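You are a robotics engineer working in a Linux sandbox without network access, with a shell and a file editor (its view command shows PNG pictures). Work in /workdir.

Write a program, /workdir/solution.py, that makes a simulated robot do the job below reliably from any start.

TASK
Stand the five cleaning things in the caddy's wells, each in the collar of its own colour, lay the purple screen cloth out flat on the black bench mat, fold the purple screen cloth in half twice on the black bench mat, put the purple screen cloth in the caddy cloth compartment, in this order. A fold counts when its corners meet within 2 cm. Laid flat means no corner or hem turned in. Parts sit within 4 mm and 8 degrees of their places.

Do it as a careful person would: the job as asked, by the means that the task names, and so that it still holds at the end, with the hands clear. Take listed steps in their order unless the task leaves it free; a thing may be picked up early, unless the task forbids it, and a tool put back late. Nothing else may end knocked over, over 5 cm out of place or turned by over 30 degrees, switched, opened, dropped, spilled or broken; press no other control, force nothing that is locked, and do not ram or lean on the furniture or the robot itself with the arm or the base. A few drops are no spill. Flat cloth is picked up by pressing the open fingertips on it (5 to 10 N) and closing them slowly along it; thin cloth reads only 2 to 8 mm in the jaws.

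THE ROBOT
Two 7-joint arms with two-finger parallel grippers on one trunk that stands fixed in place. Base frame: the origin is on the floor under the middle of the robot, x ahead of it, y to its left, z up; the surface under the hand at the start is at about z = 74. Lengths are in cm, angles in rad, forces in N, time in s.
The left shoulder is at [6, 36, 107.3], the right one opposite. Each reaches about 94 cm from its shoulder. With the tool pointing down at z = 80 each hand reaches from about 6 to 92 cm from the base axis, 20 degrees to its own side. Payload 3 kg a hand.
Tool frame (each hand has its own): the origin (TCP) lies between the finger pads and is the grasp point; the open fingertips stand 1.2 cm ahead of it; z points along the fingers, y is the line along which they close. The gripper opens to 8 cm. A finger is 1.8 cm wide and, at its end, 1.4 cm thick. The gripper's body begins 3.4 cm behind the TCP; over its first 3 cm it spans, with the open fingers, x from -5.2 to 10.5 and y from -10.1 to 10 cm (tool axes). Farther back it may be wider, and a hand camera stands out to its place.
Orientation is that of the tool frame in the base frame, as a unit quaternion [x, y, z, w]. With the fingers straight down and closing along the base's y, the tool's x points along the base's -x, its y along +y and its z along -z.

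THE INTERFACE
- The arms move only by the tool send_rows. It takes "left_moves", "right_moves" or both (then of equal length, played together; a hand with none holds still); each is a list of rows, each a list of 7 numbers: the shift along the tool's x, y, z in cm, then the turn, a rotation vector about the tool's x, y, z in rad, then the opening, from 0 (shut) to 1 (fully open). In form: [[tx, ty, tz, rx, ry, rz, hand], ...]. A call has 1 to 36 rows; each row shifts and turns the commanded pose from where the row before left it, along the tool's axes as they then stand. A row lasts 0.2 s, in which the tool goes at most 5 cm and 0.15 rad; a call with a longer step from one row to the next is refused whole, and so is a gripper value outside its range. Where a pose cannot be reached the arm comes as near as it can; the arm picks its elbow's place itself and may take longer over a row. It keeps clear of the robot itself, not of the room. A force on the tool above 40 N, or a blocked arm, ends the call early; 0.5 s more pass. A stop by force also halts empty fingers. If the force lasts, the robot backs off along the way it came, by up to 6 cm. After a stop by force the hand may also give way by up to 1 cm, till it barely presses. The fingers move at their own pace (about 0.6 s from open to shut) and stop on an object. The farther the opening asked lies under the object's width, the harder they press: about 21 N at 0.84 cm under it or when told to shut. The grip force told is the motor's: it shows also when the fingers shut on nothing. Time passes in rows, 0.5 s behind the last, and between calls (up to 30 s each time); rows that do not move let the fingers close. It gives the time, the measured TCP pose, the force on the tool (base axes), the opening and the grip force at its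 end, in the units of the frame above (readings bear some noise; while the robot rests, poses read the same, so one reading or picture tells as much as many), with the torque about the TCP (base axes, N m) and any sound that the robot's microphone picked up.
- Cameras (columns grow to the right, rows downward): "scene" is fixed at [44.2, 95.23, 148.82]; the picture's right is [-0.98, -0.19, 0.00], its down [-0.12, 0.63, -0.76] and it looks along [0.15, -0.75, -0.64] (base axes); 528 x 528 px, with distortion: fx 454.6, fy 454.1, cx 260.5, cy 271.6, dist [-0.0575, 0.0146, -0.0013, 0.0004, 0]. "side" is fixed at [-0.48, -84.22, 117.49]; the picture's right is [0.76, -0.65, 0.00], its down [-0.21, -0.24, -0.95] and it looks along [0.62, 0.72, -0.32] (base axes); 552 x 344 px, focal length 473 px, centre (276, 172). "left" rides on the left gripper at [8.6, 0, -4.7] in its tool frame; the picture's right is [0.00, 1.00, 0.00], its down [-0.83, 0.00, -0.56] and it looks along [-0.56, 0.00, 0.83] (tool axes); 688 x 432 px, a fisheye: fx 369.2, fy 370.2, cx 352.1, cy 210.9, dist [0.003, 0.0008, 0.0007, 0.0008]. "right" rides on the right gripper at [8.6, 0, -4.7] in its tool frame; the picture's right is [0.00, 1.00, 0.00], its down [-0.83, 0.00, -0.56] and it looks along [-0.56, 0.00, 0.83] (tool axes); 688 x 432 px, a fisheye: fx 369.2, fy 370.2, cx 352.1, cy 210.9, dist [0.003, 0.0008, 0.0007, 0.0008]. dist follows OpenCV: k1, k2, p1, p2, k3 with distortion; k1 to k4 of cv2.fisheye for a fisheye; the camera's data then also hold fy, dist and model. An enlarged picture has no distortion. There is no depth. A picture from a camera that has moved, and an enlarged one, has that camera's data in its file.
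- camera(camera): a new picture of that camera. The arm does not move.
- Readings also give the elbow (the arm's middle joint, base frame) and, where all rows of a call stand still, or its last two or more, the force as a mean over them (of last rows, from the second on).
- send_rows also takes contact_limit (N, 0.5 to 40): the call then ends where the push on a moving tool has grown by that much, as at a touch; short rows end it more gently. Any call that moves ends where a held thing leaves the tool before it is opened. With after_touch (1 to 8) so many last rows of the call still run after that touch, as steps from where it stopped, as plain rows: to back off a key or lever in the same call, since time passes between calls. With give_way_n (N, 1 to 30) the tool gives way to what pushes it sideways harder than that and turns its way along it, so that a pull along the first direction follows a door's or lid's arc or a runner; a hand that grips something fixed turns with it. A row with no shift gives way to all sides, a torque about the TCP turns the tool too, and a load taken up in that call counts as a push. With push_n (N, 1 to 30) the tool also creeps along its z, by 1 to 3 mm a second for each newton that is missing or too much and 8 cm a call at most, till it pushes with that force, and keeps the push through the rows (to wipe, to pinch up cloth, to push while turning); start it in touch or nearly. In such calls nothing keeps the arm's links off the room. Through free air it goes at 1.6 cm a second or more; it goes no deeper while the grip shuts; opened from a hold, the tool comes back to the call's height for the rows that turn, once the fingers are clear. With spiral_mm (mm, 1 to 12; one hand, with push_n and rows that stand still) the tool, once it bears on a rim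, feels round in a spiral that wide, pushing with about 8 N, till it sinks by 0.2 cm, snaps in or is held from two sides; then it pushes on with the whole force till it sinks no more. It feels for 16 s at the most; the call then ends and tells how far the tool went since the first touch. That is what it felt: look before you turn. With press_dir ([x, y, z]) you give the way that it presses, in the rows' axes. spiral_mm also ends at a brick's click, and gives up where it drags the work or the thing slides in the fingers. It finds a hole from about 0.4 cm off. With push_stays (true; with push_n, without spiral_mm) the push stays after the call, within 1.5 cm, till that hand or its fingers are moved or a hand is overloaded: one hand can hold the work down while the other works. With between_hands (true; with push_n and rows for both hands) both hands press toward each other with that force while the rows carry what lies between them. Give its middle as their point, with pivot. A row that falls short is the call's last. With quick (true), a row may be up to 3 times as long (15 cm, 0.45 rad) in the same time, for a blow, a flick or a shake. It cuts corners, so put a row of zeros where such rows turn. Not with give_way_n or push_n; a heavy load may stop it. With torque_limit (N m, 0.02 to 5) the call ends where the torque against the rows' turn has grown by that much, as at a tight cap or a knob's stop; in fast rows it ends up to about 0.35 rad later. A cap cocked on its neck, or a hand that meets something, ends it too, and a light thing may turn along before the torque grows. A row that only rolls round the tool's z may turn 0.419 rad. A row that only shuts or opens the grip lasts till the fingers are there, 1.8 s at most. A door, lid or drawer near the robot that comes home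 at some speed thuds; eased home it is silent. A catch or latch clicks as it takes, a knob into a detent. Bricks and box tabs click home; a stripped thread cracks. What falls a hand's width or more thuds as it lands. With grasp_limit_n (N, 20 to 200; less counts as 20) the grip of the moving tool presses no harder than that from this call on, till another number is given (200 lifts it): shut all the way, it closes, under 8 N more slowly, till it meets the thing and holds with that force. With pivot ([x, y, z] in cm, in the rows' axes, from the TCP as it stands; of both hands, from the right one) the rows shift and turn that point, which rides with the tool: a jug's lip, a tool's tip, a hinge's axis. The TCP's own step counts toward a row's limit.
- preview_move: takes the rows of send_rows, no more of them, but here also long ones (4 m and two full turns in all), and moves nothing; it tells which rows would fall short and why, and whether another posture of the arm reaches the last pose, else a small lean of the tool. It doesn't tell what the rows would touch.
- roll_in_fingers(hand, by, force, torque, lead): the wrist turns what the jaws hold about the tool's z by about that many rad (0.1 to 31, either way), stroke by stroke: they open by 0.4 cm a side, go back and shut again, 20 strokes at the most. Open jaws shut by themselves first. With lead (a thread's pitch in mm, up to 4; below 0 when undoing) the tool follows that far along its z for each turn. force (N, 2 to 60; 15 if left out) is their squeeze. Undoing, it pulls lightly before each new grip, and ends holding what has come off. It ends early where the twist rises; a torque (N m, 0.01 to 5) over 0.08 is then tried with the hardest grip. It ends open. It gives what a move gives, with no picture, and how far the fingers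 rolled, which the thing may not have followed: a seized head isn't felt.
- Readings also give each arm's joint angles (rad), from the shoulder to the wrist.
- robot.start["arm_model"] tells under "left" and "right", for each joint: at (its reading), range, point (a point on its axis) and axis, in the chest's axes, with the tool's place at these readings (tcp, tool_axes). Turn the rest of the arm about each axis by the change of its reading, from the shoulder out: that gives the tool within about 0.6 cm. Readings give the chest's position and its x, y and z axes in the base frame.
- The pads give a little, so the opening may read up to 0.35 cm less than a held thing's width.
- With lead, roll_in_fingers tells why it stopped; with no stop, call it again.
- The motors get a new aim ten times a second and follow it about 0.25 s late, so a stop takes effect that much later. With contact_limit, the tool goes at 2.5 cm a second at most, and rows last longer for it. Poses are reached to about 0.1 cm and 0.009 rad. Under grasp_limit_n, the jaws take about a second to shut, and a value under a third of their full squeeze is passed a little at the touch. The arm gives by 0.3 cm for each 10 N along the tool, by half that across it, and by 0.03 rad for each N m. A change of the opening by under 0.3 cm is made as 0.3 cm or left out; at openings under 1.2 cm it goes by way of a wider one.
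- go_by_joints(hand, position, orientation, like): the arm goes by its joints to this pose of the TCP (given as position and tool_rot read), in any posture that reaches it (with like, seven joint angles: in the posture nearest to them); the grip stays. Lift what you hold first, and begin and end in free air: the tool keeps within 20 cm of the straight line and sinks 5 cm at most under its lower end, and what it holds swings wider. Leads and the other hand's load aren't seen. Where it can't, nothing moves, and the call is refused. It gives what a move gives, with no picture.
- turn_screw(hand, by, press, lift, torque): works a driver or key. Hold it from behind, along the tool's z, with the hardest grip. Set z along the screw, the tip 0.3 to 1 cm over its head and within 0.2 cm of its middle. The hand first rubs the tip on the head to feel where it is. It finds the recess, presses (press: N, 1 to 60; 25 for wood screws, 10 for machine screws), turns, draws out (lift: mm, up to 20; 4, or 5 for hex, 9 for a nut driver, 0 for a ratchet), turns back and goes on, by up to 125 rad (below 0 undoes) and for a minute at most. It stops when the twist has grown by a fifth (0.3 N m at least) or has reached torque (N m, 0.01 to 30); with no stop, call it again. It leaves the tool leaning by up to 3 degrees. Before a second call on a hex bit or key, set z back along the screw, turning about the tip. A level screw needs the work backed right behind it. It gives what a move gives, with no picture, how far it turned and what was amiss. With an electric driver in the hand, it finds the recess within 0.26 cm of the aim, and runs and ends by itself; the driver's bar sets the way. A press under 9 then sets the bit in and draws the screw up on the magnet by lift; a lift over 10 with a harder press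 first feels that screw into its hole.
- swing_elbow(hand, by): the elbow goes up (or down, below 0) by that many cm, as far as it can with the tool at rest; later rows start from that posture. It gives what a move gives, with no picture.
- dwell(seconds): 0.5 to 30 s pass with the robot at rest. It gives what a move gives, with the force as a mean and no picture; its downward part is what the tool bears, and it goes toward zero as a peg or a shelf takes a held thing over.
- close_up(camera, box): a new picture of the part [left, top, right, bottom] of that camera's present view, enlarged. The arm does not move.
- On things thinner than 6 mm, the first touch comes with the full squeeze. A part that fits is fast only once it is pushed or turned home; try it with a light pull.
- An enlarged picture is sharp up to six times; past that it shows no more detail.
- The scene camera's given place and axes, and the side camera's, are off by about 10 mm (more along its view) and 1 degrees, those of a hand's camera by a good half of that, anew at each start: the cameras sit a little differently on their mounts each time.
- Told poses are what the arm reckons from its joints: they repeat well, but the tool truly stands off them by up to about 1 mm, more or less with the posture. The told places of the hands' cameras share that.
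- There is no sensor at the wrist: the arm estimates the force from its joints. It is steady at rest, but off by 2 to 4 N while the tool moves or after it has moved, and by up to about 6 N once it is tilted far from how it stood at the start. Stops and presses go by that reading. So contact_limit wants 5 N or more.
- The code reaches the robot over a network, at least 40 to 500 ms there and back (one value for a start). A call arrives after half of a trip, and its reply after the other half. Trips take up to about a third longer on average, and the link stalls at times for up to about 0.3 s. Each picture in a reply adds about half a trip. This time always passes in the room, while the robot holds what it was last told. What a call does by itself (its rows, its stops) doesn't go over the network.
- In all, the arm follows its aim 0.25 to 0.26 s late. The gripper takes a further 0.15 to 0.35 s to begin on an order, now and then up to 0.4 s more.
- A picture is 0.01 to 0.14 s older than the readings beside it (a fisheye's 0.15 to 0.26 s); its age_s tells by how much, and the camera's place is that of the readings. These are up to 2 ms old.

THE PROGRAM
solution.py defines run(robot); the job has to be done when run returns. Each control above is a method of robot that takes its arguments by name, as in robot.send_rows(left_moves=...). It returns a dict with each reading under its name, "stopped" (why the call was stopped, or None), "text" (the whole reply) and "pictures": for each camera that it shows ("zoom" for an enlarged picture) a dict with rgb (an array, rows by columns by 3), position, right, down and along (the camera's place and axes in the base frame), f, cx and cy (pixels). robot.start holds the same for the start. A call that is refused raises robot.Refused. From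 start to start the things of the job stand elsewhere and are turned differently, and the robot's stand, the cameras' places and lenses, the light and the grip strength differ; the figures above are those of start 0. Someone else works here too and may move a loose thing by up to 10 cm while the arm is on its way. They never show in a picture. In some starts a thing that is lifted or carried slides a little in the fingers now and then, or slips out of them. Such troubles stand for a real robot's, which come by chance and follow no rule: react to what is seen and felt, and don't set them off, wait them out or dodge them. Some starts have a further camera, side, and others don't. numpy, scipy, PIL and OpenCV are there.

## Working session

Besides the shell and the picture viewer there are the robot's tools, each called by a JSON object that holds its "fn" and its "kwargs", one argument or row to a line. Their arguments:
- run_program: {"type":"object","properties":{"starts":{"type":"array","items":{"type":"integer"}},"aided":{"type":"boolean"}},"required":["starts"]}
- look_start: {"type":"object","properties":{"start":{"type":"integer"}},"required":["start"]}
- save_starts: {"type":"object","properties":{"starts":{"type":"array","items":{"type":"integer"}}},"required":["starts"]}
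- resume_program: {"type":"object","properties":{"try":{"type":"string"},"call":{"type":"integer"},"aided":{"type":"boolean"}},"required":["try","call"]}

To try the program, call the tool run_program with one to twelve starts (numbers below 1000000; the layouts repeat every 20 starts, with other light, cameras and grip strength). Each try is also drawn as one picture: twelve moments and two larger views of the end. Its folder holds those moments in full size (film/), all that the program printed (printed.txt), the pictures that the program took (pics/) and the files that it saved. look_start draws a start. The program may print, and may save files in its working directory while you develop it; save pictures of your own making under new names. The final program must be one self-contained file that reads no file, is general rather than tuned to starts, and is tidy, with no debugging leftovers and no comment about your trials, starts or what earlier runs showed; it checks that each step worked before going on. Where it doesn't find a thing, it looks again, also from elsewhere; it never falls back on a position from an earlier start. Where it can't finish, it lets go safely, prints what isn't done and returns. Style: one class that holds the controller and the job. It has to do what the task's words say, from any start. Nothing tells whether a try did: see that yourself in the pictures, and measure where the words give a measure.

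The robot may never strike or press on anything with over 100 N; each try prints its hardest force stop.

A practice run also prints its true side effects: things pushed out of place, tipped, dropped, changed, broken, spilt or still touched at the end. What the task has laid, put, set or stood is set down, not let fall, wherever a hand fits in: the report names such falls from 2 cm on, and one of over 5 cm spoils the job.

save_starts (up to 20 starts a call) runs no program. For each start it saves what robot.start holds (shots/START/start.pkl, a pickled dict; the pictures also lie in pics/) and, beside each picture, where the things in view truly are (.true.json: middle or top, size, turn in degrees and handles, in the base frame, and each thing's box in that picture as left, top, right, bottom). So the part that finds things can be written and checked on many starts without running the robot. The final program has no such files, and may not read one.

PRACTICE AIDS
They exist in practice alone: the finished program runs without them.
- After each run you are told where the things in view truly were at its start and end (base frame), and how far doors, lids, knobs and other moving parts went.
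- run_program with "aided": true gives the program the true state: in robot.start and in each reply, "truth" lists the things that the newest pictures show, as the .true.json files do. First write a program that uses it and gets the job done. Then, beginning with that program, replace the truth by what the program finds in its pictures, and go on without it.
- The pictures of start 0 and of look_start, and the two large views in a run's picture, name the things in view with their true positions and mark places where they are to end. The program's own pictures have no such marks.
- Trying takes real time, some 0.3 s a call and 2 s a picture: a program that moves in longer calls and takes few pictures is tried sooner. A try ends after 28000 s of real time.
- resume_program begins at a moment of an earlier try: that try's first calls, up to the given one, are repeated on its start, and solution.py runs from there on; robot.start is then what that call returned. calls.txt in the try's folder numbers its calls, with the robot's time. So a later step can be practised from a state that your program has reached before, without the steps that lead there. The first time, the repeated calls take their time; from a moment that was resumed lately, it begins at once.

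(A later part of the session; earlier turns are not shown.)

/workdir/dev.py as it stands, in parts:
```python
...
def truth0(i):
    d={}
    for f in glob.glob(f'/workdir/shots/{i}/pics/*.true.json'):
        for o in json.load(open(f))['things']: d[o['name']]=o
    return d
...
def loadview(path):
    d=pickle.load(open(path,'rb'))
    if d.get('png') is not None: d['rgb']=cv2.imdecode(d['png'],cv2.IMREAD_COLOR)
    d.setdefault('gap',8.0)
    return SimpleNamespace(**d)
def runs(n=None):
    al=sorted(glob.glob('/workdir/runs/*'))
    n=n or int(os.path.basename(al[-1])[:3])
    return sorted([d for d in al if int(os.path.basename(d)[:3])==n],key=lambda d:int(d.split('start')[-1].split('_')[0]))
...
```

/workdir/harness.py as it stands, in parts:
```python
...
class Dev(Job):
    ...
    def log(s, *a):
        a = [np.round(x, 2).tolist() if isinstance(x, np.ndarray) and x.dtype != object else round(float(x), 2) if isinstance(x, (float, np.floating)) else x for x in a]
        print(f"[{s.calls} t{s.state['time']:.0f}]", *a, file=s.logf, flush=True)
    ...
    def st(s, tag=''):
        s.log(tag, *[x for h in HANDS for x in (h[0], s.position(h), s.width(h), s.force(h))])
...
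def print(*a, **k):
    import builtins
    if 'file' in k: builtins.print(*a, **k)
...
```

View /workdir/v/a.png

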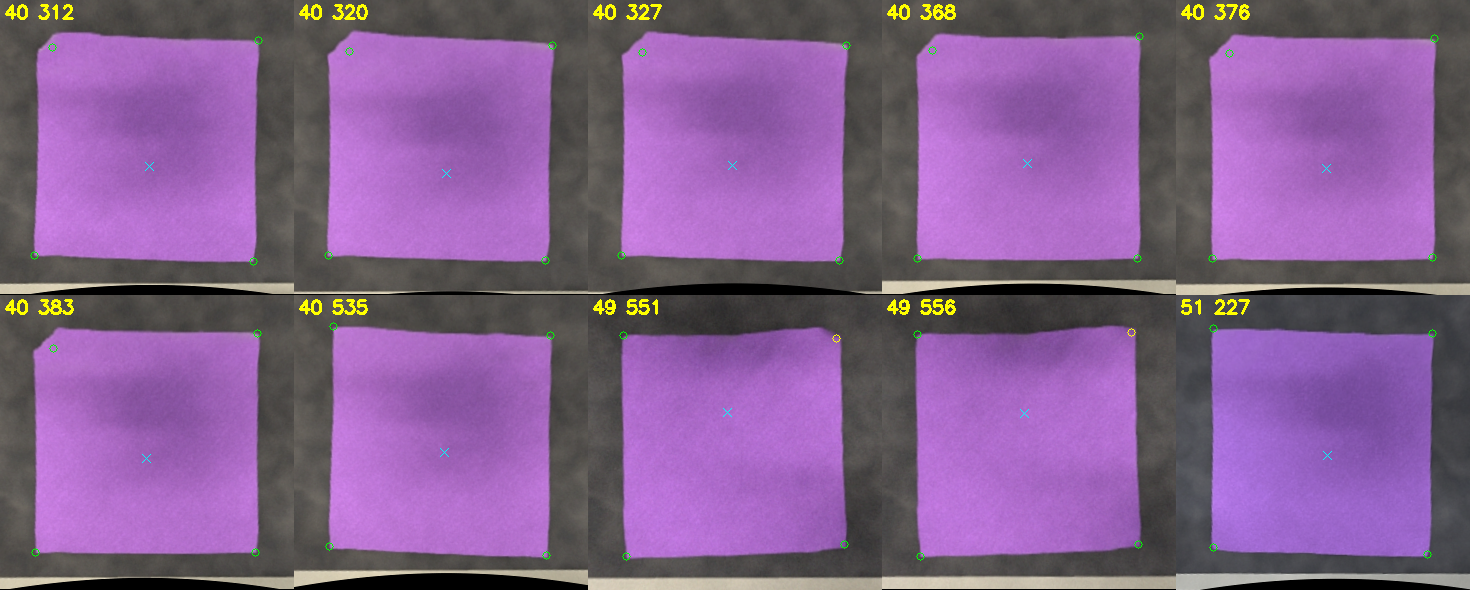

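```bash
cd /workdir && for s in 40 41 42 43 45 46 47 48 50 51; do echo == $s; grep -E "BOX [23]|LAY4 (box|ruck|strip)|HEMS|STOP.*limit" runs/055_start$s/log.txt | sed -E 's/at \[[^]]*\] //; s/\| open.*//; s/^\[[0-9]+ t[0-9]+\] +//' | awk '!s[$0]++' | cut -c1-110; done; grep -B8 -A5 "50 N" runs/055_start48/log.txt | cut -c1-200
```

```text
== 40
BOX 2 size [16.5, 32.2] fill 0.95 gaps [0.5, 0.5, 0.5, 0.3] 
LAY4 strip (0.2 -0.2 0.0) (0.2 31.7 0.0) (0.2 31.4 0.1) max 31.9
HEMS lower 0.08 bare 1.76
LAY4 rucked (-0.3 1.5 -0.2) (0.2 31.7 -0.2) (-0.3 30.5 -0.2) max 31.7
BOX 3 size [17.2, 17.0] fill 0.91 gaps [0.8, 0.6, 0.5, 1.0] 
LAY4 box (1.6 -0.1 0.0) (0.1 -0.3 0.2) (1.9 -1.0 0.0) max 2.1
BOX 3 size [17.3, 17.1] fill 0.92 gaps [0.9, 0.7, 0.4, 1.1] 
== 41
BOX 2 size [16.5, 32.1] fill 0.95 gaps [0.5, 0.8, 0.3, 0.3] 
LAY4 strip (0.3 0.1 0.1) (-0.2 31.5 0.0) (-0.2 31.4 0.1) max 31.5
HEMS lower 0.44 bare 1.84
LAY4 rucked (0.2 0.6 0.1) (-0.2 31.5 0.0) (-0.3 31.0 0.0) max 31.5
BOX 3 size [16.7, 16.5] fill 0.94 gaps [0.4, 0.3, 1.4, 0.5] 
LAY4 box (0.9 0.3 -0.1) (-0.2 -0.4 0.1) (0.1 -0.2 0.2) max 1.3
BOX 3 size [16.8, 16.6] fill 0.94 gaps [0.3, 0.3, 1.4, 0.6] 
BOX 3 size [16.6, 16.6] fill 0.94 gaps [1.5, 0.2, 0.5, 0.5] 
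LAY4 box (-0.6 0.3 -0.1) (0.4 0.0 0.1) (0.5 0.3 0.2) max 1.1
== 42
BOX 2 size [16.4, 32.6] fill 0.95 gaps [0.5, 0.4, 0.3, 0.5] 
LAY4 strip (0.3 -0.5 0.4) (0.2 30.6 0.2) (0.2 31.5 0.2) max 32.0
HEMS lower 0.36 bare 1.92
LAY4 rucked (0.1 0.1 0.5) (0.2 30.1 0.1) (0.2 31.5 0.4) max 31.5
BOX 3 size [16.3, 16.3] fill 0.95 gaps [0.4, 0.4, 1.6, 0.7] 
LAY4 box (0.6 0.1 -0.4) (0.3 1.3 -0.1) (0.2 0.2 0.0) max 1.3
BOX 3 size [16.4, 16.2] fill 0.95 gaps [0.3, 0.3, 1.5, 0.6] 
BOX 3 size [16.4, 16.6] fill 0.94 gaps [1.3, 0.3, 0.6, 0.4] 
LAY4 box (-0.3 0.4 -0.4) (-0.6 0.6 0.1) (-0.2 0.2 0.1) max 0.9
== 43
BOX 2 size [16.3, 32.2] fill 0.96 gaps [0.4, 0.4, 0.3, 0.2] 
LAY4 strip (0.3 0.4 0.1) (0.0 31.6 0.0) (0.0 31.7 0.1) max 31.7
HEMS lower 0.28 bare 1.28
LAY4 rucked (0.0 1.6 0.1) (0.0 31.6 0.0) (-0.3 30.9 0.0) max 31.6
BOX 3 size [16.8, 16.5] fill 0.93 gaps [0.4, 0.4, 1.6, 0.3] 
LAY4 box (1.2 0.6 -0.1) (0.0 -0.1 0.1) (0.3 -0.3 0.2) max 1.4
BOX 3 size [16.8, 16.4] fill 0.92 gaps [0.4, 0.5, 1.5, 0.2] 
BOX 3 size [16.5, 16.7] fill 0.94 gaps [1.6, 0.4, 0.4, 0.4] 
LAY4 box (-0.5 0.6 -0.1) (0.3 0.2 0.0) (0.4 0.4 0.1) max 0.9
== 45
BOX 2 size [16.5, 32.4] fill 0.96 gaps [0.4, 0.4, 0.3, 0.2] 
LAY4 strip (0.3 0.2 0.1) (0.1 31.5 -0.1) (0.0 31.8 0.2) max 31.8
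HEMS lower 0.24 bare 2.08
LAY4 rucked (0.2 0.8 0.0) (0.1 31.5 -0.1) (-0.2 31.3 0.1) max 31.5
BOX 3 size [17.0, 16.4] fill 0.94 gaps [0.2, 0.5, 1.5, 0.3] 
LAY4 box (1.2 0.7 0.0) (0.0 0.2 0.1) (0.4 0.1 0.5) max 1.4
BOX 3 size [17.0, 16.2] fill 0.94 gaps [0.3, 0.4, 1.3, 0.4] 
BOX 3 size [16.7, 16.4] fill 0.96 gaps [1.5, 0.3, 0.6, 0.5] 
LAY4 box (-0.7 0.6 0.0) (-0.1 0.2 0.1) (0.5 0.6 0.4) max 1.3
== 46
BOX 2 size [16.4, 32.2] fill 0.96 gaps [0.4, 0.5, 0.4, 0.3] 
LAY4 strip (0.2 0.2 0.1) (0.2 31.5 0.0) (0.1 31.6 0.1) max 31.6
HEMS lower 0.2 bare 1.56
LAY4 rucked (0.1 1.3 0.1) (0.3 31.5 0.0) (-0.1 30.6 0.0) max 31.5
BOX 3 size [16.0, 16.4] fill 0.97 gaps [0.4, 0.5, 1.1, 0.3] 
LAY4 box (0.5 0.8 -0.1) (-0.1 -0.1 0.1) (0.2 0.0 0.2) max 1.1
BOX 3 size [16.1, 16.6] fill 0.95 gaps [0.3, 0.4, 1.1, 0.3] 
BOX 3 size [16.7, 16.4] fill 0.95 gaps [1.2, 0.1, 0.6, 0.5] 
LAY4 box (-0.9 0.3 -0.2) (0.3 0.2 0.0) (0.5 0.6 0.1) max 1.5
== 47
BOX 2 size [16.4, 32.3] fill 0.96 gaps [0.5, 0.5, 0.3, 0.3] 
LAY4 strip (0.4 0.3 0.1) (0.2 31.6 0.0) (0.1 31.7 0.1) max 31.7
HEMS lower 0.0 bare 0.92
LAY4 rucked (0.4 0.6 0.1) (0.2 31.6 0.0) (0.0 31.4 0.0) max 31.6
HEMS lower 0.12 bare 1.84
LAY4 rucked (0.2 1.3 0.1) (0.2 31.6 0.0) (-0.1 30.7 0.0) max 31.6
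BOX 3 size [16.6, 16.8] fill 0.94 gaps [0.3, 0.4, 1.3, 0.2] 
LAY4 box (0.9 0.7 -0.1) (0.0 -0.4 0.1) (0.0 0.0 0.2) max 1.4
BOX 3 size [16.5, 16.8] fill 0.95 gaps [0.3, 0.5, 1.2, 0.2] 
BOX 3 size [16.8, 16.6] fill 0.95 gaps [1.1, 0.2, 0.5, 0.5] 
LAY4 box (-0.6 0.5 -0.2) (0.5 0.3 0.0) (0.5 0.5 0.1) max 1.1
== 48
BOX 2 size [16.4, 32.2] fill 0.95 gaps [0.4, 0.5, 0.1, 0.3] 
LAY4 strip (-0.2 -0.4 0.0) (-0.2 31.2 0.0) (-0.3 31.3 0.1) max 31.7
HEMS lower 0.36 bare 0.96
LAY4 rucked (-0.1 0.0 0.0) (-0.1 31.0 0.1) (-0.3 30.8 0.1) max 31.0
HEMS lower 0.28 bare 1.44
LAY4 rucked (-0.1 0.1 0.0) (-0.1 30.8 0.1) (-0.3 30.6 0.1) max 30.8
STOP stopped in row 1 (left hand): the force on the tool passed its limit at 50 N (the readings are from after
BOX 3 size [16.4, 16.3] fill 0.94 gaps [0.3, 0.4, 1.5, 0.4] 
LAY4 box (0.9 -0.3 -0.1) (-0.3 -0.2 0.1) (0.0 -0.4 0.2) max 1.2
BOX 3 size [16.6, 16.3] fill 0.94 gaps [0.3, 0.4, 1.5, 0.4] 
BOX 3 size [16.4, 17.2] fill 0.93 gaps [1.5, 0.3, 0.6, 0.5] 
LAY4 box (0.1 0.6 -0.1) (0.4 -0.1 0.2) (0.6 0.2 0.2) max 0.8
== 50
BOX 2 size [16.6, 32.0] fill 0.95 gaps [0.5, 0.3, 0.2, 0.2] 
LAY4 strip (0.1 -0.1 0.0) (0.2 31.4 0.0) (0.3 31.2 0.1) max 31.5
HEMS lower 0.64 bare 1.72
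LAY4 rucked (0.1 0.7 0.1) (0.3 31.1 0.0) (0.2 30.5 0.3) max 31.1
BOX 3 size [16.6, 16.6] fill 0.93 gaps [0.3, 0.4, 1.0, 1.3] 
LAY4 box (1.0 0.2 0.0) (0.2 -0.2 0.0) (0.8 0.0 0.4) max 1.0
BOX 3 size [16.5, 16.6] fill 0.94 gaps [0.2, 0.5, 1.1, 1.2] 
BOX 3 size [16.7, 16.7] fill 0.95 gaps [1.3, 0.3, 0.8, 0.5] 
LAY4 box (-0.4 0.4 0.0) (0.2 0.3 0.1) (0.1 0.6 0.4) max 0.7
== 51
BOX 2 size [16.4, 32.2] fill 0.96 gaps [0.6, 0.5, 0.3, 0.2] 
LAY4 strip (0.2 0.2 0.1) (0.2 31.4 0.0) (0.3 31.3 0.1) max 31.4
HEMS lower 0.24 bare 2.0
LAY4 rucked (0.2 0.6 0.1) (0.2 31.3 0.0) (0.2 30.8 0.1) max 31.3
BOX 3 size [16.6, 16.4] fill 0.95 gaps [0.3, 0.4, 1.2, 0.5] 
LAY4 box (0.9 0.6 -0.1) (0.0 -0.1 0.2) (0.5 0.2 0.2) max 1.2
BOX 3 size [16.7, 16.4] fill 0.95 gaps [0.3, 0.4, 1.2, 0.6] 
BOX 3 size [16.4, 16.8] fill 0.95 gaps [1.4, 0.2, 0.5, 0.5] 
LAY4 box (-0.8 0.2 -0.1) (0.1 0.2 0.1) (-0.1 0.6 0.2) max 0.9
[307 t640]   LAY4 strip (-0.2 -0.4 0.0) (-0.2 31.2 0.0) (-0.3 31.3 0.1) max 31.7
[315 t657]   HEMS lower 0.36 bare 0.96
[315 t657]   LAY4 rucked (-0.1 0.0 0.0) (-0.1 31.0 0.1) (-0.3 30.8 0.1) max 31.0
[322 t673]   HEMS lower 0.28 bare 1.44
[322 t673]   LAY4 rucked (-0.1 0.1 0.0) (-0.1 30.8 0.1) (-0.3 30.6 0.1) max 30.8
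[331 t695] pinch ok l 0.18 43.1 r 0.25 42.5
[334 t711]   LAY4 held (1.0 -0.2 -0.1) (-0.2 -0.2 0.2) (0.0 -0.4 0.2) max 1.2
[334 t711]    widths 0.18 0.29 43.4 43.3
[335 t713] STOP stopped in row 1 (left hand): the force on the tool passed its limit at 50 N (the readings are from after the stop); the commanded
[341 t722] FOLD_AGAIN done
[344 t730] BOX 3 at [50.9, -1.7] size [16.4, 16.3] fill 0.94 gaps [0.3, 0.4, 1.5, 0.4] | open 0.26 top 77.3 d [0.4, 0.4, 0.4, 1.0, 1.0, 1.2] z 74.4
[344 t730]   LAY4 box (0.9 -0.3 -0.1) (-0.3 -0.2 0.1) (0.0 -0.4 0.2) max 1.2
[348 t738]   caddy False [60.13, 38.43, 0.0]
[350 t741] BOX 3 at [51.0, -1.7] size [16.6, 16.3] fill 0.94 gaps [0.3, 0.4, 1.5, 0.4] | open 0.26 top 77.3 d [0.4, 0.4, 0.4, 1.0, 1.0, 1.2] z 74.4
```

```bash
cd /workdir && ls runs/055_start48 | grep -v "^v[0-9]"; sed -n 330,342p runs/055_start48/calls.txt | cut -c1-300; for s in 44 49 50; do echo == $s; awk '/STOCK_CADDY/{f=1} f' runs/055_start$s/log.txt | grep -vE "done|LAY4" | cut -c1-170 | head -n 26; done
```

```text
calls.txt
film
film.png
log.txt
pics
printed.txt
solution.py
330 693.5 s send_rows
331 694.7 s send_rows
332 701.4 s send_rows
333 710.0 s send_rows
334 711.2 s send_rows
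335 713.2 s send_rows
336 714.6 s send_rows
337 715.9 s swing_elbow
338 717.6 s send_rows
339 719.2 s send_rows
340 720.6 s send_rows
341 721.7 s swing_elbow
342 725.9 s send_rows
== 44
[161 t332] BOX 0 at [67.7, -43.4] size [11.1, 20.6] fill 0.7 gaps [2.8, 1.1, 1.0, 2.0] | open 0.18 top 80.2 d [3.8, 5.9, 8.1, 10.4, 13.4, 16.1] z 78.2
[171 t365]   trailing [64.8, -16.9] 90 3.5 dist 5.2 err 0.2
[185 t402]   trailing [60.7, -14.2] 69 2.8 dist 29.8 err 0.3
[185 t402] TROUBLE the opposite corner did not lie free
[191 t416] BOX 0 at [56.0, -30.2] size [13.7, 32.9] fill 0.62 gaps [2.5, 0.5, 2.9, 0.6] | open 0.28 top 78.7 d [8.0, 13.3, 16.7, 18.9, 20.0, 33.2] z 75.3
[201 t450]   trailing [62.6, -8.9] 90 3.5 dist 4.9 err 0.3
[214 t484]   trailing [63.2, -12.8] 71 2.2 dist 31.6 err 0.7
[214 t484] TROUBLE the opposite corner did not lie free
[220 t499] BOX 0 at [55.9, -29.8] size [13.6, 36.9] fill 0.62 gaps [0.1, 0.9, 1.0, 0.6] | open 0.33 top 79.5 d [3.0, 16.5, 18.4, 19.1, 22.1, 35.6] z 74.8
[228 t522] pinch ok r 0.2 31.1
[235 t540]   trailing [56.2, -14.9] 86 1.3 dist 10.6 err 0.4
[248 t578]   trailing [70.9, -9.7] 65 2.5 dist 36.7 err 1.9
[250 t583] TROUBLE the cloth's corner was not where it had been seen
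[256 t598] BOX 0 at [60.6, -27.7] size [17.6, 38.9] fill 0.61 gaps [0.4, 0.9, 0.2, 1.3] | open 0.41 top 78.1 d [9.0, 12.4, 17.9, 20.7, 26.6, 36.8] z 74.9
[264 t619] pinch ok r 0.27 31.2
[271 t638]   trailing [59.5, -10.1] 86 1.1 dist 7.2 err 0.3
[284 t676]   trailing [67.1, -8.5] 90 3.5 dist 36.6 err 1.4
[294 t708]   stretch 39.02 0.2 0.17
[301 t724]   trailing [59.6, 0.2] 100 2.9 dist 25.6 err 2.9
[311 t754]   stretch 28.6 0.24 0.17
[322 t780] BOX 0 at [50.9, 1.1] size [22.8, 30.8] fill 0.81 gaps [0.6, 0.3, 0.1, 1.4] | open 0.6 top 76.6 d [22.1, 24.2, 25.4, 29.0, 33.6, 36.7] z 76.1
[334 t802] BOX 0 at [61.0, 0.2] size [33.0, 30.6] fill 0.86 gaps [0.5, 0.4, 0.5, 1.2] | open 0.86 top 77.0 d [24.9, 27.5, 29.0, 30.2, 36.7, 41.8] z 76.2
[346 t820] BOX 0 at [61.1, 0.3] size [33.1, 30.6] fill 0.86 gaps [0.6, 0.5, 0.5, 1.3] | open 0.86 top 77.0 d [24.9, 27.4, 29.0, 30.2, 36.7, 41.8] z 76.2
[358 t838] BOX 0 at [61.0, 0.2] size [33.1, 30.6] fill 0.86 gaps [0.6, 0.4, 0.6, 1.2] | open 0.86 top 77.0 d [24.9, 27.4, 29.0, 30.2, 36.7, 41.8] z 76.2
[366 t870] pinch ok r 0.2 31.5
[373 t891]   trailing [61.0, -16.7] 79 2.8 dist 7.1 err 1.0
== 49
[167 t321] BOX 0 at [55.7, -46.8] size [10.9, 20.1] fill 0.68 gaps [0.6, 2.3, 1.7, 3.3] | open 0.16 top 83.0 d [3.3, 8.1, 9.8, 10.1, 16.5, 18.5] z 77.5
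[177 t350]   trailing [56.2, -16.1] 100 1.8 dist 1.1 err 4.0
[190 t390]   trailing [50.3, -17.7] 116 2.3 dist 29.5 err 0.4
[190 t390] TROUBLE the opposite corner did not lie free
[196 t404] BOX 0 at [45.4, -33.0] size [16.9, 32.6] fill 0.6 gaps [0.2, 4.2, 1.1, 0.0] | open 0.33 top 78.5 d [5.7, 5.7, 11.2, 18.7, 24.2, 29.3] z 76.9
[204 t429] pinch ok r 0.18 18.0
[211 t447]   trailing [46.1, -25.2] 100 1.4 dist 14.5 err 4.5
[217 t461] STOP stopped in row 9 (right hand): the held thing left the tool; the commanded pose is now the measured one
[219 t464] pinch FAILED r 0.0 31.8
[234 t502]   trailing [48.9, -18.5] 113 3.5 dist 28.5 err 3.9
[234 t502] TROUBLE the opposite corner did not lie free
[240 t517] BOX 0 at [45.4, -34.5] size [14.4, 31.2] fill 0.75 gaps [1.4, 1.4, 0.3, 0.9] | open 0.34 top 78.1 d [4.1, 8.8, 16.8, 20.8, 22.5, 25.9] z 75.3
[248 t543] pinch ok r 0.18 3.8
[256 t562]   trailing [58.1, -16.5] 94 1.4 dist 2.3 err 0.3
[269 t599]   trailing [52.7, -10.0] 99 1.1 dist 37.3 err 1.9
[276 t613] pinch FAILED l 0.0 31.5
[288 t644]   stretch 36.45 0.26 0.22
[296 t661]   trailing [49.3, -7.9] 108 1.8 dist 20.9 err 1.0
[296 t661] TROUBLE no neighbouring corner lay free
[303 t677] BOX 0 at [58.7, -5.4] size [18.7, 40.1] fill 0.64 gaps [2.0, 2.3, 1.4, 0.7] | open 0.47 top 77.4 d [8.4, 17.3, 22.5, 24.5, 28.8, 38.5] z 75.8
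[311 t699] pinch ok r 0.18 40.6
[318 t718]   trailing [44.7, -26.4] 96 0.9 dist 16.3 err 0.2
[330 t754]   trailing [55.6, -8.2] 95 1.4 dist 39.5 err 0.2
[337 t769] pinch FAILED l 0.0 32.1
[346 t785] pinch FAILED l 0.0 32.0
[355 t802] pinch FAILED l 0.0 32.2
== 50
[160 t297] BOX 0 at [70.5, -34.4] size [15.4, 20.1] fill 0.78 gaps [0.1, 2.6, 1.5, 0.3] | open 0.25 top 78.9 d [6.2, 8.6, 8.8, 13.4, 14.9, 21.7] z 75.9
[170 t329]   trailing [59.5, -10.7] 90 3.5 dist 7.4 err 0.7
[177 t350] pinch FAILED r 0.0 0.0
[186 t367] pinch FAILED r 0.0 17.1
[195 t384] pinch FAILED r 0.0 15.9
[200 t393] BOX 0 at [64.5, 3.2] size [12.4, 28.1] fill 0.74 gaps [1.8, 0.2, 0.2, 1.4] | open 0.25 top 79.1 d [4.4, 7.5, 10.6, 13.6, 15.5, 19.9] z 74.4
[210 t423]   trailing [66.6, -10.4] 100 1.7 dist 3.5 err 0.4
[222 t455]   trailing [57.0, -6.0] 109 3.1 dist 33.5 err 1.6
[233 t484]   stretch 34.34 0.2 0.22
[240 t499]   trailing [54.3, -0.9] 89 0.9 dist 26.6 err 0.3
[250 t524]   stretch 26.23 0.22 0.2
[261 t549] BOX 0 at [57.2, 2.9] size [25.1, 31.7] fill 0.9 gaps [0.7, 1.1, 1.0, 0.4] | open 0.73 top 75.5 d [24.2, 26.2, 27.1, 30.1, 37.6, 38.4] z 75.0
[272 t575] BOX 1 at [67.5, 1.8] size [32.7, 31.8] fill 0.95 gaps [0.5, 0.5, 0.6, 0.3] | open 0.98 top 75.0 d [29.7, 30.8, 31.1, 31.4, 43.2, 43.7] z 75.0
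[279 t601] pinch ok l 0.24 2.6 r 0.22 21.3
[288 t629] BOX 2 at [60.5, 3.1] size [16.6, 32.0] fill 0.95 gaps [0.5, 0.3, 0.2, 0.2] | open 0.51 top 74.8 d [0.1, 0.2, 31.2, 31.3, 31.4, 31.5] z 74.2
[295 t646]   HEMS lower 0.64 bare 1.72
[303 t666] pinch ok l 0.2 21.2 r 0.29 21.3
[306 t682]    widths 0.2 0.33 21.1 20.6
[314 t699] BOX 3 at [61.1, 3.6] size [16.6, 16.6] fill 0.93 gaps [0.3, 0.4, 1.0, 1.3] | open 0.26 top 76.1 d [0.3, 0.5, 0.7, 0.9, 0.9, 1.0] z 74.5
[317 t705]   caddy False [70.2, 53.49, 0.0]
[319 t710] BOX 3 at [61.0, 3.6] size [16.5, 16.6] fill 0.94 gaps [0.2, 0.5, 1.1, 1.2] | open 0.26 top 76.1 d [0.3, 0.5, 0.7, 0.9, 0.9, 1.0] z 74.5
[325 t724] pinch ok l 0.31 21.2
[331 t742] BOX 3 at [67.3, 54.4] size [16.7, 16.7] fill 0.95 gaps [1.3, 0.3, 0.8, 0.5] | open 0.26 top 76.4 d [0.4, 0.4, 0.6, 0.6, 0.7, 0.7] z 75.0
[333 t744]   caddy False [70.2, 53.49, 0.0]
[334 t748] DONE
[334 t748] END
```

```bash
cd /workdir && python3 tv2.py 55 "trailing" 44 24 5 25
```

```text
(no output)
```

View /workdir/v/a.png

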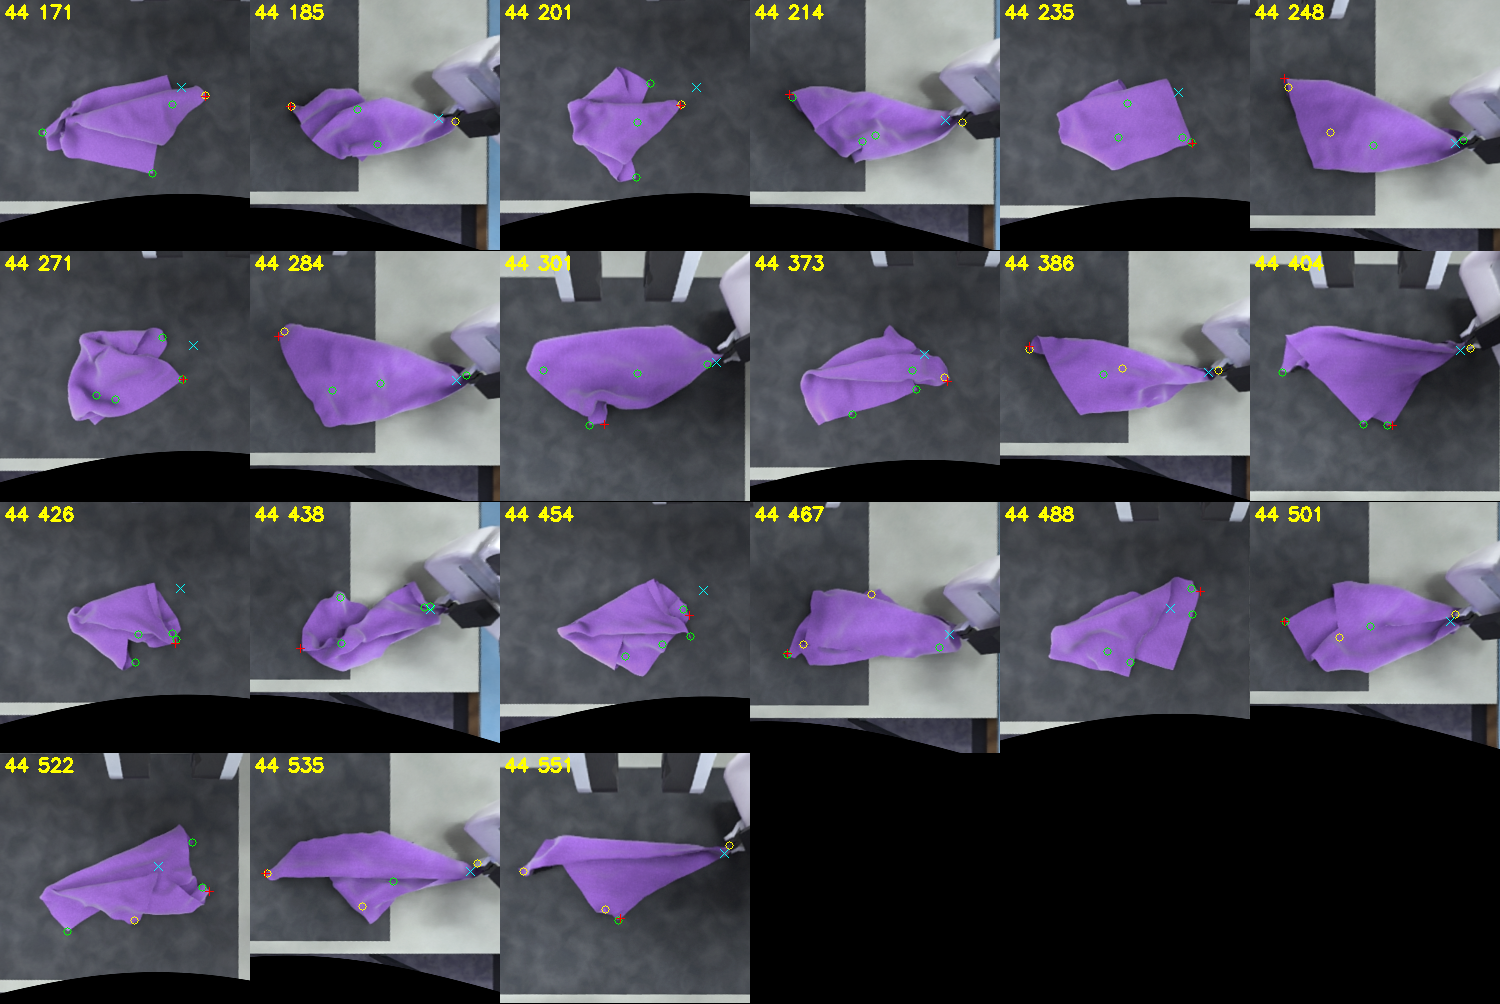

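```bash
cd /workdir && for r in 47 48 51; do echo RUN $r; python3 seq.py $r 34 | cut -c1-260; done
```

```text
RUN 47
start0 | 164:B0(0.19) toss 10/0.3 36/0.4 hold_across s34.1 24/0.4 !corner_lay_free | 206:B0(0.66) pf 31/1.7 30/10.4 28/0.6 | 261:B0(0.31) toss 8/0.2 34/1.2 33/0.3 23/4.2 | 320:B0(0.3) 26/0.4 32/8.4 27/0.1 | 365:B0(0.33) 31/2.2 pf 24/0.3 31/4.8 | 419:B0(0.33) t
start1 | 161:B0(0.21) toss 4/0.3 37/0.6 hold_across s37.9 26/0.3 hold_along s24.7 lay draw_back | 226:B1(0.96) fold_once | 241:B2(0.5)d0.6 | 261:B0(0.46) 36/3.0 hold_across s36.8 26/0.4 hold_along s24.8 lay draw_back | 317:B1(0.97) smooth | 324:B1(0.97) fold_o
start2 | 169:B0(0.23) toss 9/0.4 38/0.1 hold_across s38.9 26/0.1 hold_along s24.2 !of_a_hem | 222:B0(0.26) toss 8/0.5 37/0.1 hold_across s35.9 !cloth_lay_free | 270:B0(0.38) 38/0.3 hold_across s38.0 26/0.4 hold_along s27.0 lay draw_back | 327:B1(0.97) smooth |
start3 | 178:B0(0.21) toss 6/0.3 38/0.3 hold_across s39.0 26/0.2 hold_along s24.8 lay draw_back | 243:B1(0.99) fold_once | 258:B2(0.5)d0.5 fold_again | 283:B4(0.26) square_up | 297:B4(0.27) | 302:B4(0.27) stow | 314:B4(0.26) toss 6/0.4 32/1.3 29/1.3 STOP40 24/
start4 | 163:B0(0.18) toss 4/0.4 35/3.1 21/1.0 LOST 40/0.4 hold_across s37.9 26/0.3 hold_along s26.0 lay draw_back | 254:B1(0.97) smooth | 259:B1(0.97) fold_once | 275:B2(0.51)d0.8 fold_again | 300:B4(0.26) square_up | 313:B4(0.27) | 320:B4(0.27) stow | 332:B0
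start5 | 171:B0(0.23) toss 9/0.6 36/0.2 25/10.7 29/1.3 | 225:B0(0.36) 28/1.1 28/3.0 29/4.4 | 270:B0(0.4) 16/1.6 !had_been_seen | 289:B0(0.2) toss 13/0.7 21/1.6 30/0.4 28/0.9 | 343:B0(0.38) toss 3/3.2 33/2.1 26/3.4 26/0.7 | 398:B0(0.28) toss 18/0.2 37/0.4 hold_
start6 | 169:B0(0.22) toss 8/0.5 37/0.4 hold_across s38.4 26/0.2 hold_along s27.7 lay draw_back | 235:B1(0.99) fold_once | 250:B2(0.5)d0.5 BLOCK fold_again | 277:B4(0.26) square_up | 290:B4(0.27) | 303:B4(0.27) | 316:B4(0.27) | 329:B4(0.27) | 342:B4(0.27) | 35
start8 | 161:B0(0.2) toss 6/0.4 33/2.1 27/0.2 26/3.6 | 215:B0(0.34) toss 8/0.8 38/0.2 hold_across s38.3 26/0.5 hold_along s23.5 !of_a_hem | 272:B0(0.26) toss 8/0.2 37/1.9 hold_across s38.4 25/0.5 pf hold_along s25.9 lay !not_lie_open | 347:B0(0.34) toss 11/0.8
start9 | 168:B0(0.16) toss 8/5.8 !had_been_seen | 186:B0(0.12) toss 9/0.4 39/0.3 hold_across s39.1 STOP40 !on_the_way | 224:B0(0.47) 36/0.6 31/0.4 33/1.4 | 269:B0(0.36) 36/0.6 33/5.8 24/4.8 | 316:B0(0.27) toss 9/7.0 32/4.8 30/0.3 STOP40 35/0.3 | 374:B0(0.38) t
start10 | 158:B0(0.25) toss 5/0.3 35/0.4 33/4.6 33/0.2 | 214:B0(0.38) 27/8.4 pf 25/7.1 32/2.5 | 268:B0(0.39) 29/0.2 34/7.8 !had_been_seen | 301:B0(0.37) !had_been_seen | 306:B0(0.37) !had_been_seen | 311:B0(0.37) toss 4/0.6 30/7.6 22/6.1 23/0.2 | 370:B0(0.34) 
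start12 | 161:B0(0.24) toss 6/0.5 35/0.2 LOST pf 28/0.3 26/7.6 | 224:B0(0.3) 25/7.1 26/5.2 !cloth_lay_free | 269:B0(0.33) toss 8/7.2 28/0.3 24/0.4 34/0.2 | 328:B0(0.37) 30/1.6 28/0.2 31/2.3 | 373:B0(0.36) toss 7/0.5 37/0.2 hold_across s38.5 25/0.2 !corner_lay_
start13 | 162:B0(0.26) toss 7/0.3 37/0.2 hold_across s38.0 22/0.2 !corner_lay_free | 204:B0(0.46) 36/0.2 pf LOST 28/0.1 37/0.2 hold_across s37.8 26/0.1 hold_along s24.7 lay draw_back | 297:B1(0.99) smooth | 304:B1(0.99) fold_once | 319:B2(0.51)d1.2 fold_again 
RUN 48
start0 | 21:B0(0.19) toss 5/0.1 35/0.3 hold_across s38.0 25/0.1 hold_along s26.8 lay draw_back | 87:B0(0.85) 33/0.4 33/0.3 36/0.2 hold_across s38.7 26/0.6 hold_along s28.1 lay draw_back | 175:B0(0.97) smooth | 186:B1(0.98) tauten | 198:B1(0.98) fold_once | 214
start1 | 21:B0(0.21) toss 7/0.3 37/0.4 pf hold_across s38.1 22/0.1 !reach_the_cloth | 80:B0(0.45) 36/0.4 hold_across s37.5 24/0.2 hold_along s24.2 lay draw_back | 140:B0(0.81) 35/0.2 pf !had_been_seen | 170:B0(0.34) toss 5/0.1 33/0.7 32/0.5 33/0.4 | 233:B0(0.3
start2 | 21:B0(0.23) toss 15/0.4 pf 37/0.1 hold_across s37.4 28/0.3 hold_along s28.4 lay !not_lie_open | 93:B0(0.34) 25/0.2 pf 24/3.3 35/5.7 | 151:B0(0.29) 34/0.4 27/7.9 24/5.3 | 200:B0(0.3) 32/0.8 pf 38/0.2 hold_across s36.2 24/0.3 hold_along s23.1 lay draw_b
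start3 | 21:B0(0.21) toss 8/0.3 38/0.5 hold_across LOST s40.0 !on_the_way | 61:B0(0.34) pf STOP40 !reach_the_cloth | 76:B0(0.34) pf !reach_the_cloth | 91:B0(0.34) pf STOP40 !reach_the_cloth | 106:B0(0.34) pf pf pf | 136:B0(0.34) pf STOP40 !reach_the_cloth | 15
start4 | 21:B0(0.18) toss 5/0.6 34/0.4 29/0.5 32/0.1 | 79:B0(0.38) 35/0.5 37/0.5 hold_across s36.1 21/0.3 !reach_the_cloth | 134:B0(0.48) 30/0.4 31/0.7 31/1.8 | 182:B0(0.38) LOST toss 7/2.9 35/0.4 28/0.5 34/0.4 | 246:B0(0.38) 23/0.4 33/0.4 29/0.3 END720
start5 | 21:B0(0.23) toss 9/0.4 STOP40 !on_the_way | 46:B0(0.42) 30/0.3 28/0.4 34/0.4 | 94:B0(0.37) 36/0.3 hold_across s35.2 25/0.3 !reach_the_cloth | 133:B0(0.48) 39/0.3 pf hold_across s38.3 26/0.1 hold_along s28.2 lay draw_back | 203:B1(0.98) smooth | 212:B1
start6 | 21:B0(0.22) toss 11/0.4 38/0.3 hold_across s38.9 26/0.1 hold_along s26.5 lay draw_back | 87:B0(0.86) take_hem s28.4 lay draw_back | 123:B1(1.0) fold_once | 141:B2(0.5)d0.5 fold_again | 168:B4(0.26) | 173:B4(0.26) pf !not_be_gripped | 186:B4(0.27) | 19
start8 | 21:B0(0.2) toss 7/0.4 pf 37/0.2 hold_across s37.9 30/0.6 hold_along s28.5 lay draw_back | 96:B0(0.99) smooth | 107:B1(0.99) fold_once | 123:B2(0.51)d1.5 fold_again | 149:B4(0.26) | 154:B4(0.26) pf !not_be_gripped | 167:B4(0.26) | 173:B4(0.26) pf !not_
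start9 | 21:B0(0.16) toss 4/0.5 37/0.3 hold_across s39.8 STOP40 !on_the_way | 61:B0(0.52) 40/0.0 hold_across s36.6 STOP40 !on_the_way | 90:B0(0.51) 30/0.3 pf pf 22/4.3 29/0.1 | 156:B0(0.29) toss 5/0.6 38/0.3 hold_across s33.7 STOP40 !on_the_way | 203:B0(0.36) 
start10 | 21:B0(0.25) toss 6/0.4 39/0.4 hold_across s39.6 26/0.2 hold_along s26.0 lay draw_back | 88:B1(0.98) tauten | 99:B1(0.99) tauten | 110:B1(0.99) fold_once | 126:B2(0.51)d0.5 fold_again | 151:B4(0.26) | 156:B4(0.26) pf !not_be_gripped | 168:B4(0.27) | 1
start12 | 24:B0(0.24) toss 6/0.3 36/0.4 hold_across s38.1 26/0.3 hold_along s25.1 lay draw_back | 93:B0(0.87) 36/0.3 hold_across s36.6 23/0.3 hold_along s21.6 !of_a_hem | 139:B0(0.22) toss 7/0.3 34/3.1 LOST pf LOST !on_the_way | 190:B0(0.24) toss 4/0.1 30/3.4 
start13 | 21:B0(0.26) toss 16/0.4 37/0.5 hold_across s40.0 19/0.2 !corner_lay_free | 66:B0(0.46) 37/1.1 pf hold_across s39.3 25/0.2 hold_along s28.2 lay STOP40 draw_back | 135:B0(0.85) 37/0.2 hold_across s33.5 26/0.2 !reach_the_cloth | 176:B0(0.55) LOST pf 34/
RUN 51
start21 LOST END89
start23 | 166:B0(0.21) toss 9/0.3 37/1.8 hold_across s35.3 29/0.4 hold_along s28.6 lay draw_back | 237:B1(1.0) fold_once | 253:B2(0.51)d0.5 fold_again | 280:B0(0.34) 36/0.1 hold_across s38.5 23/0.4 hold_along s25.3 lay draw_back | 342:B0(0.92) 33/0.3 hold_acro
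start25 | 171:B0(0.23) toss 6/0.4 35/0.3 hold_across s38.0 29/0.2 hold_along s28.3 lay draw_back | 240:B1(1.0) fold_once | 256:B2(0.5)d0.8 fold_again | 282:B0(0.33) 36/0.6 hold_across s30.7 25/0.4 !reach_the_cloth | 326:B0(0.73) 36/0.1 hold_across s39.1 23/0.9
start28 | 166:B0(0.2) toss 2/0.3 38/0.3 hold_across s39.0 29/0.0 hold_along s28.3 lay draw_back | 234:B1(1.0) fold_once | 250:B2(0.51)d0.8 fold_again | 277:B4(0.26) | 282:B4(0.26) stow | 295:B4(0.26) DONE640 END640
start29 | 167:B0(0.16) toss 10/9.0 23/0.6 !would_have_met | 199:B0(0.33) toss 2/0.3 32/3.1 pf !had_been_seen | 240:B0(0.46) toss 6/0.4 36/2.0 hold_across s34.9 29/0.2 hold_along s28.3 lay draw_back | 314:B1(0.95) fold_once | 330:B0(0.51) 27/1.2 !reach_the_clot
start31 | 165:B0(0.24) toss 6/0.3 pf LOST 37/0.3 hold_across s37.7 28/0.2 hold_along s28.2 lay draw_back | 244:B1(0.99) fold_once | 260:B2(0.51)d1.9 pf !not_be_pinched | 281:B0(0.47) 25/9.2 hold_across !would_have_met | 308:B0(0.42) 29/0.2 hold_across s27.2 ho
start32 LOST END96
start33 | 159:B0(0.26) toss 10/0.3 39/0.7 hold_across s38.4 30/0.2 hold_along s28.4 lay draw_back | 230:B1(0.99) fold_once | 246:B2(0.5)d0.3 fold_again | 272:B0(0.33) pf pf 30/6.0 hold_across s31.7 18/0.4 !corner_lay_free | 326:B0(0.68) 36/0.1 hold_across s38.
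start34 LOST END212
start36 | 165:B0(0.22) toss 9/0.3 38/0.3 hold_across s36.2 29/0.1 hold_along s28.4 lay draw_back | 232:B1(1.0) smooth | 237:B1(1.0) take_hem s28.4 lay draw_back | 273:B1(1.0) fold_once | 289:B2(0.52)d0.7 fold_again | 315:B4(0.27) | 320:B4(0.27) stow | 333:B4(0
start37 | 160:B0(0.24) toss 20/0.1 38/0.2 hold_across s38.0 24/0.2 pf hold_along s24.5 lay !not_lie_open | 229:B0(0.59) pf pf pf | 259:B0(0.59) pf pf pf | 289:B0(0.59) pf pf pf | 319:B0(0.59) pf pf pf | 349:B0(0.59) pf pf pf | 379:B0(0.59) pf
start39 | 163:B0(0.24) toss 7/0.3 38/0.2 hold_across s39.2 29/0.1 hold_along s28.4 lay draw_back | 232:B1(0.99) fold_once | 248:B2(0.5)d0.5 fold_again | 276:B0(0.36) 38/0.6 hold_across s34.8 24/0.4 pf LOST hold_along s24.9 lay !not_lie_open | 340:B0(0.36) pf p
```

```bash
cd /workdir && cat > kite.py <<'E'
from dev import *
import re
for n in map(int,sys.argv[1:]):
  for d in runs(n):
    fs={int(re.match(r'v(\d+)',os.path.basename(f)).group(1)):f for f in glob.glob(d+'/v[0-9]*.pkl')}
    out=[]
    for l in open(d+'/log.txt'):
        m=re.match(r'\[(\d+) t\d+\]\s+trailing \[([-\d.]+), ([-\d.]+)\] (\d+) ([\d.]+) dist ([\d.]+)',l)
        if not m: continue
        c=int(m[1]); v=loadview(fs[max(k for k in fs if k<=c)]); st=v.state
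        if st['right_position'][2]>79 or st['right_position'][1]>-30: continue
        t=[t for t in st['truth'] if 'purple' in t['name']][0]; C=np.array(t['own_corners'])
        da=np.linalg.norm(C-st['right_position'],axis=1); db=np.linalg.norm(C[:,:2]-[float(m[2]),float(m[3])],axis=1)
        a,b=da.argmin(),db.argmin()
        out.append(f"{float(m[6]):.0f}{'-aOa'[(a-b)%4]}(h{da[a]:.0f} e{db[b]:.0f} w{st['right_grip_width']:.2f})")
    print(d[-11:],*out)
print([ (i,truth0(i)['purple screen cloth'].get('lies_open'),truth0(i)['purple screen cloth'].get('top_z')) for i in range(20)])
E
python3 kite.py 55 51 | cut -c1-420
```

```text
055_start40 38O(h3 e1 w0.27) 39O(h3 e0 w0.24) 37O(h3 e2 w0.24) 38O(h3 e1 w0.22)
055_start41 39O(h3 e1 w0.24)
055_start42 36O(h3 e2 w0.23) 38O(h2 e0 w0.23)
055_start43 38O(h3 e0 w0.20)
055_start44 30O(h4 e0 w0.24) 32O(h3 e1 w0.31) 37O(h3 e2 w0.20) 37O(h3 e2 w0.24) 36O(h2 e0 w0.20) 27O(h3 e8 w0.31) 32O(h5 e0 w0.17) 33O(h3 e0 w0.20) 41O(h2 e0 w0.20)
055_start45 33O(h11 e1 w0.11) 39O(h3 e1 w0.20)
055_start46 39O(h3 e0 w0.21)
055_start47 40O(h3 e0 w0.23)
055_start48 37O(h3 e0 w0.18)
055_start49 30O(h3 e0 w0.30) 28a(h1 e4 w0.26) 37O(h3 e2 w0.22) 40O(h3 e0 w0.22) 37O(h3 e0 w0.22) 34O(h3 e0 w0.18)
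055_start50 34O(h4 e2 w0.20)
055_start51 39O(h3 e0 w0.20)
051_start21
051_start23 37O(h3 e2 w0.21) 36O(h2 e0 w0.21) 33O(h3 e0 w0.21) 30a(h13 e4 w0.14)
051_start25 35O(h4 e0 w0.16) 36O(h3 e1 w0.18) 36O(h3 e0 w0.21)
051_start28 38O(h3 e0 w0.21)
051_start29 23O(h11 e1 w0.22) 32O(h3 e3 w0.22) 36O(h3 e2 w0.22) 27O(h10 e1 w0.22) 37O(h3 e0 w0.18)
051_start31 37O(h3 e0 w0.22) 25O(h6 e9 w0.19) 29O(h7 e0 w0.22)
051_start32
051_start33 39O(h3 e1 w0.20) 30a(h5 e6 w0.20) 36O(h3 e0 w0.20) 33O(h3 e2 w0.28)
051_start34
051_start36 38O(h3 e0 w0.20)
051_start37 38O(h3 e0 w0.22)
051_start39 38O(h3 e0 w0.21) 38O(h3 e1 w0.23)
[(0, 0.19, 81.5), (1, 0.21, 79.7), (2, 0.23, 80.2), (3, 0.21, 79.8), (4, 0.18, 80.2), (5, 0.23, 79.6), (6, 0.22, 79.1), (7, 0.19, 80.9), (8, 0.2, 80.7), (9, 0.16, 83.0), (10, 0.25, 78.9), (11, 0.24, 79.8), (12, 0.24, 79.7), (13, 0.26, 78.6), (14, 0.18, 83.7), (15, 0.24, 79.8), (16, 0.22, 79.3), (17, 0.24, 79.8), (18, 0.2, 80.8), (19, 0.24, 79.3)]
```

```bash
cd /workdir && for d in runs/047_* runs/051_* runs/055_*; do awk -v d=${d#runs/} '/STOCK_CADDY/{exit} /PICK/{t=$4" "$5} /grip (True|False)|STOP/{print d, t, $0}' $d/log.txt; done | sed -E 's/axis.*w /w /; s/stopped in//; s/the held thing left.*/LOST/' | awk '/LOST/ || !/moved \[-?0\.[0-3][0-9]*, -?0\.[0-3][0-9]*, -?0\.[0-3][0-9]*\]/' | cut -c1-130 | head -60
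```

```text
047_start3 left ora [133 t270]   grip True moved [0.41, -0.06, 0.56] w 0.65 ([80.0, 45.8, 82.6], 0)
047_start6 left ora [116 t217]   grip True moved [0.51, 0.07, -0.02] w 0.78 ([70.1, 30.8, 83.1], 0)
047_start6 left ora [125 t230]   grip True moved [-0.42, -0.05, -0.11] w 0.78 ([70.8, 30.7, 83.3], 0)
051_start21 right yel [52 t79] STOP  row 28 (right hand): LOST
051_start31 left ora [118 t195]   grip True moved [0.44, 0.03, 0.08] w 0.73 ([75.1, 35.7, 83.0], 1)
051_start32 right yel [51 t85] STOP  row 24 (right hand): LOST
051_start34 left ora [120 t203] STOP  row 7 (left hand): LOST
055_start40 right ora [108 t182]   grip True moved [-1.19, -1.25, 1.77] w 0.43 ([53.9, 13.6, 79.3], 8)
055_start42 right blu [140 t287]   grip True moved [0.12, 0.02, 0.64] w 1.79 ([52.4, 13.0, 80.3], 0)
055_start43 left blu [156 t337]   grip True moved [0.44, 0.07, 0.66] w 1.76 ([79.8, 61.0, 82.7], 0)
055_start45 right ora [105 t183]   grip True moved [-0.37, -0.84, 0.81] w 0.51 ([47.5, 8.4, 79.3], 9)
055_start46 left yel [64 t114] STOP  row 8 (left hand): LOST
055_start46 left yel [91 t176] STOP  row 26 (left hand): LOST
055_start46 right ora [168 t339] STOP  row 13 (right hand): LOST
055_start48 right yel [58 t91] STOP  row 25 (right hand): LOST
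055_start48 left yel [94 t168] STOP  row 6 (left hand): LOST
055_start50 right yel [52 t92] STOP  row 26 (right hand): LOST
055_start50 left ora [122 t222]   grip True moved [0.42, 0.02, -0.08] w 0.77 ([80.0, 45.7, 83.2], 1)
055_start50 right blu [138 t252]   grip True moved [0.21, -0.13, 1.44] w 1.23 ([57.6, 13.1, 79.5], 1)
055_start51 left red [82 t148]   grip True moved [-0.21, -0.46, 0.05] w 1.91 ([75.3, 46.9, 82.3], 4)
```

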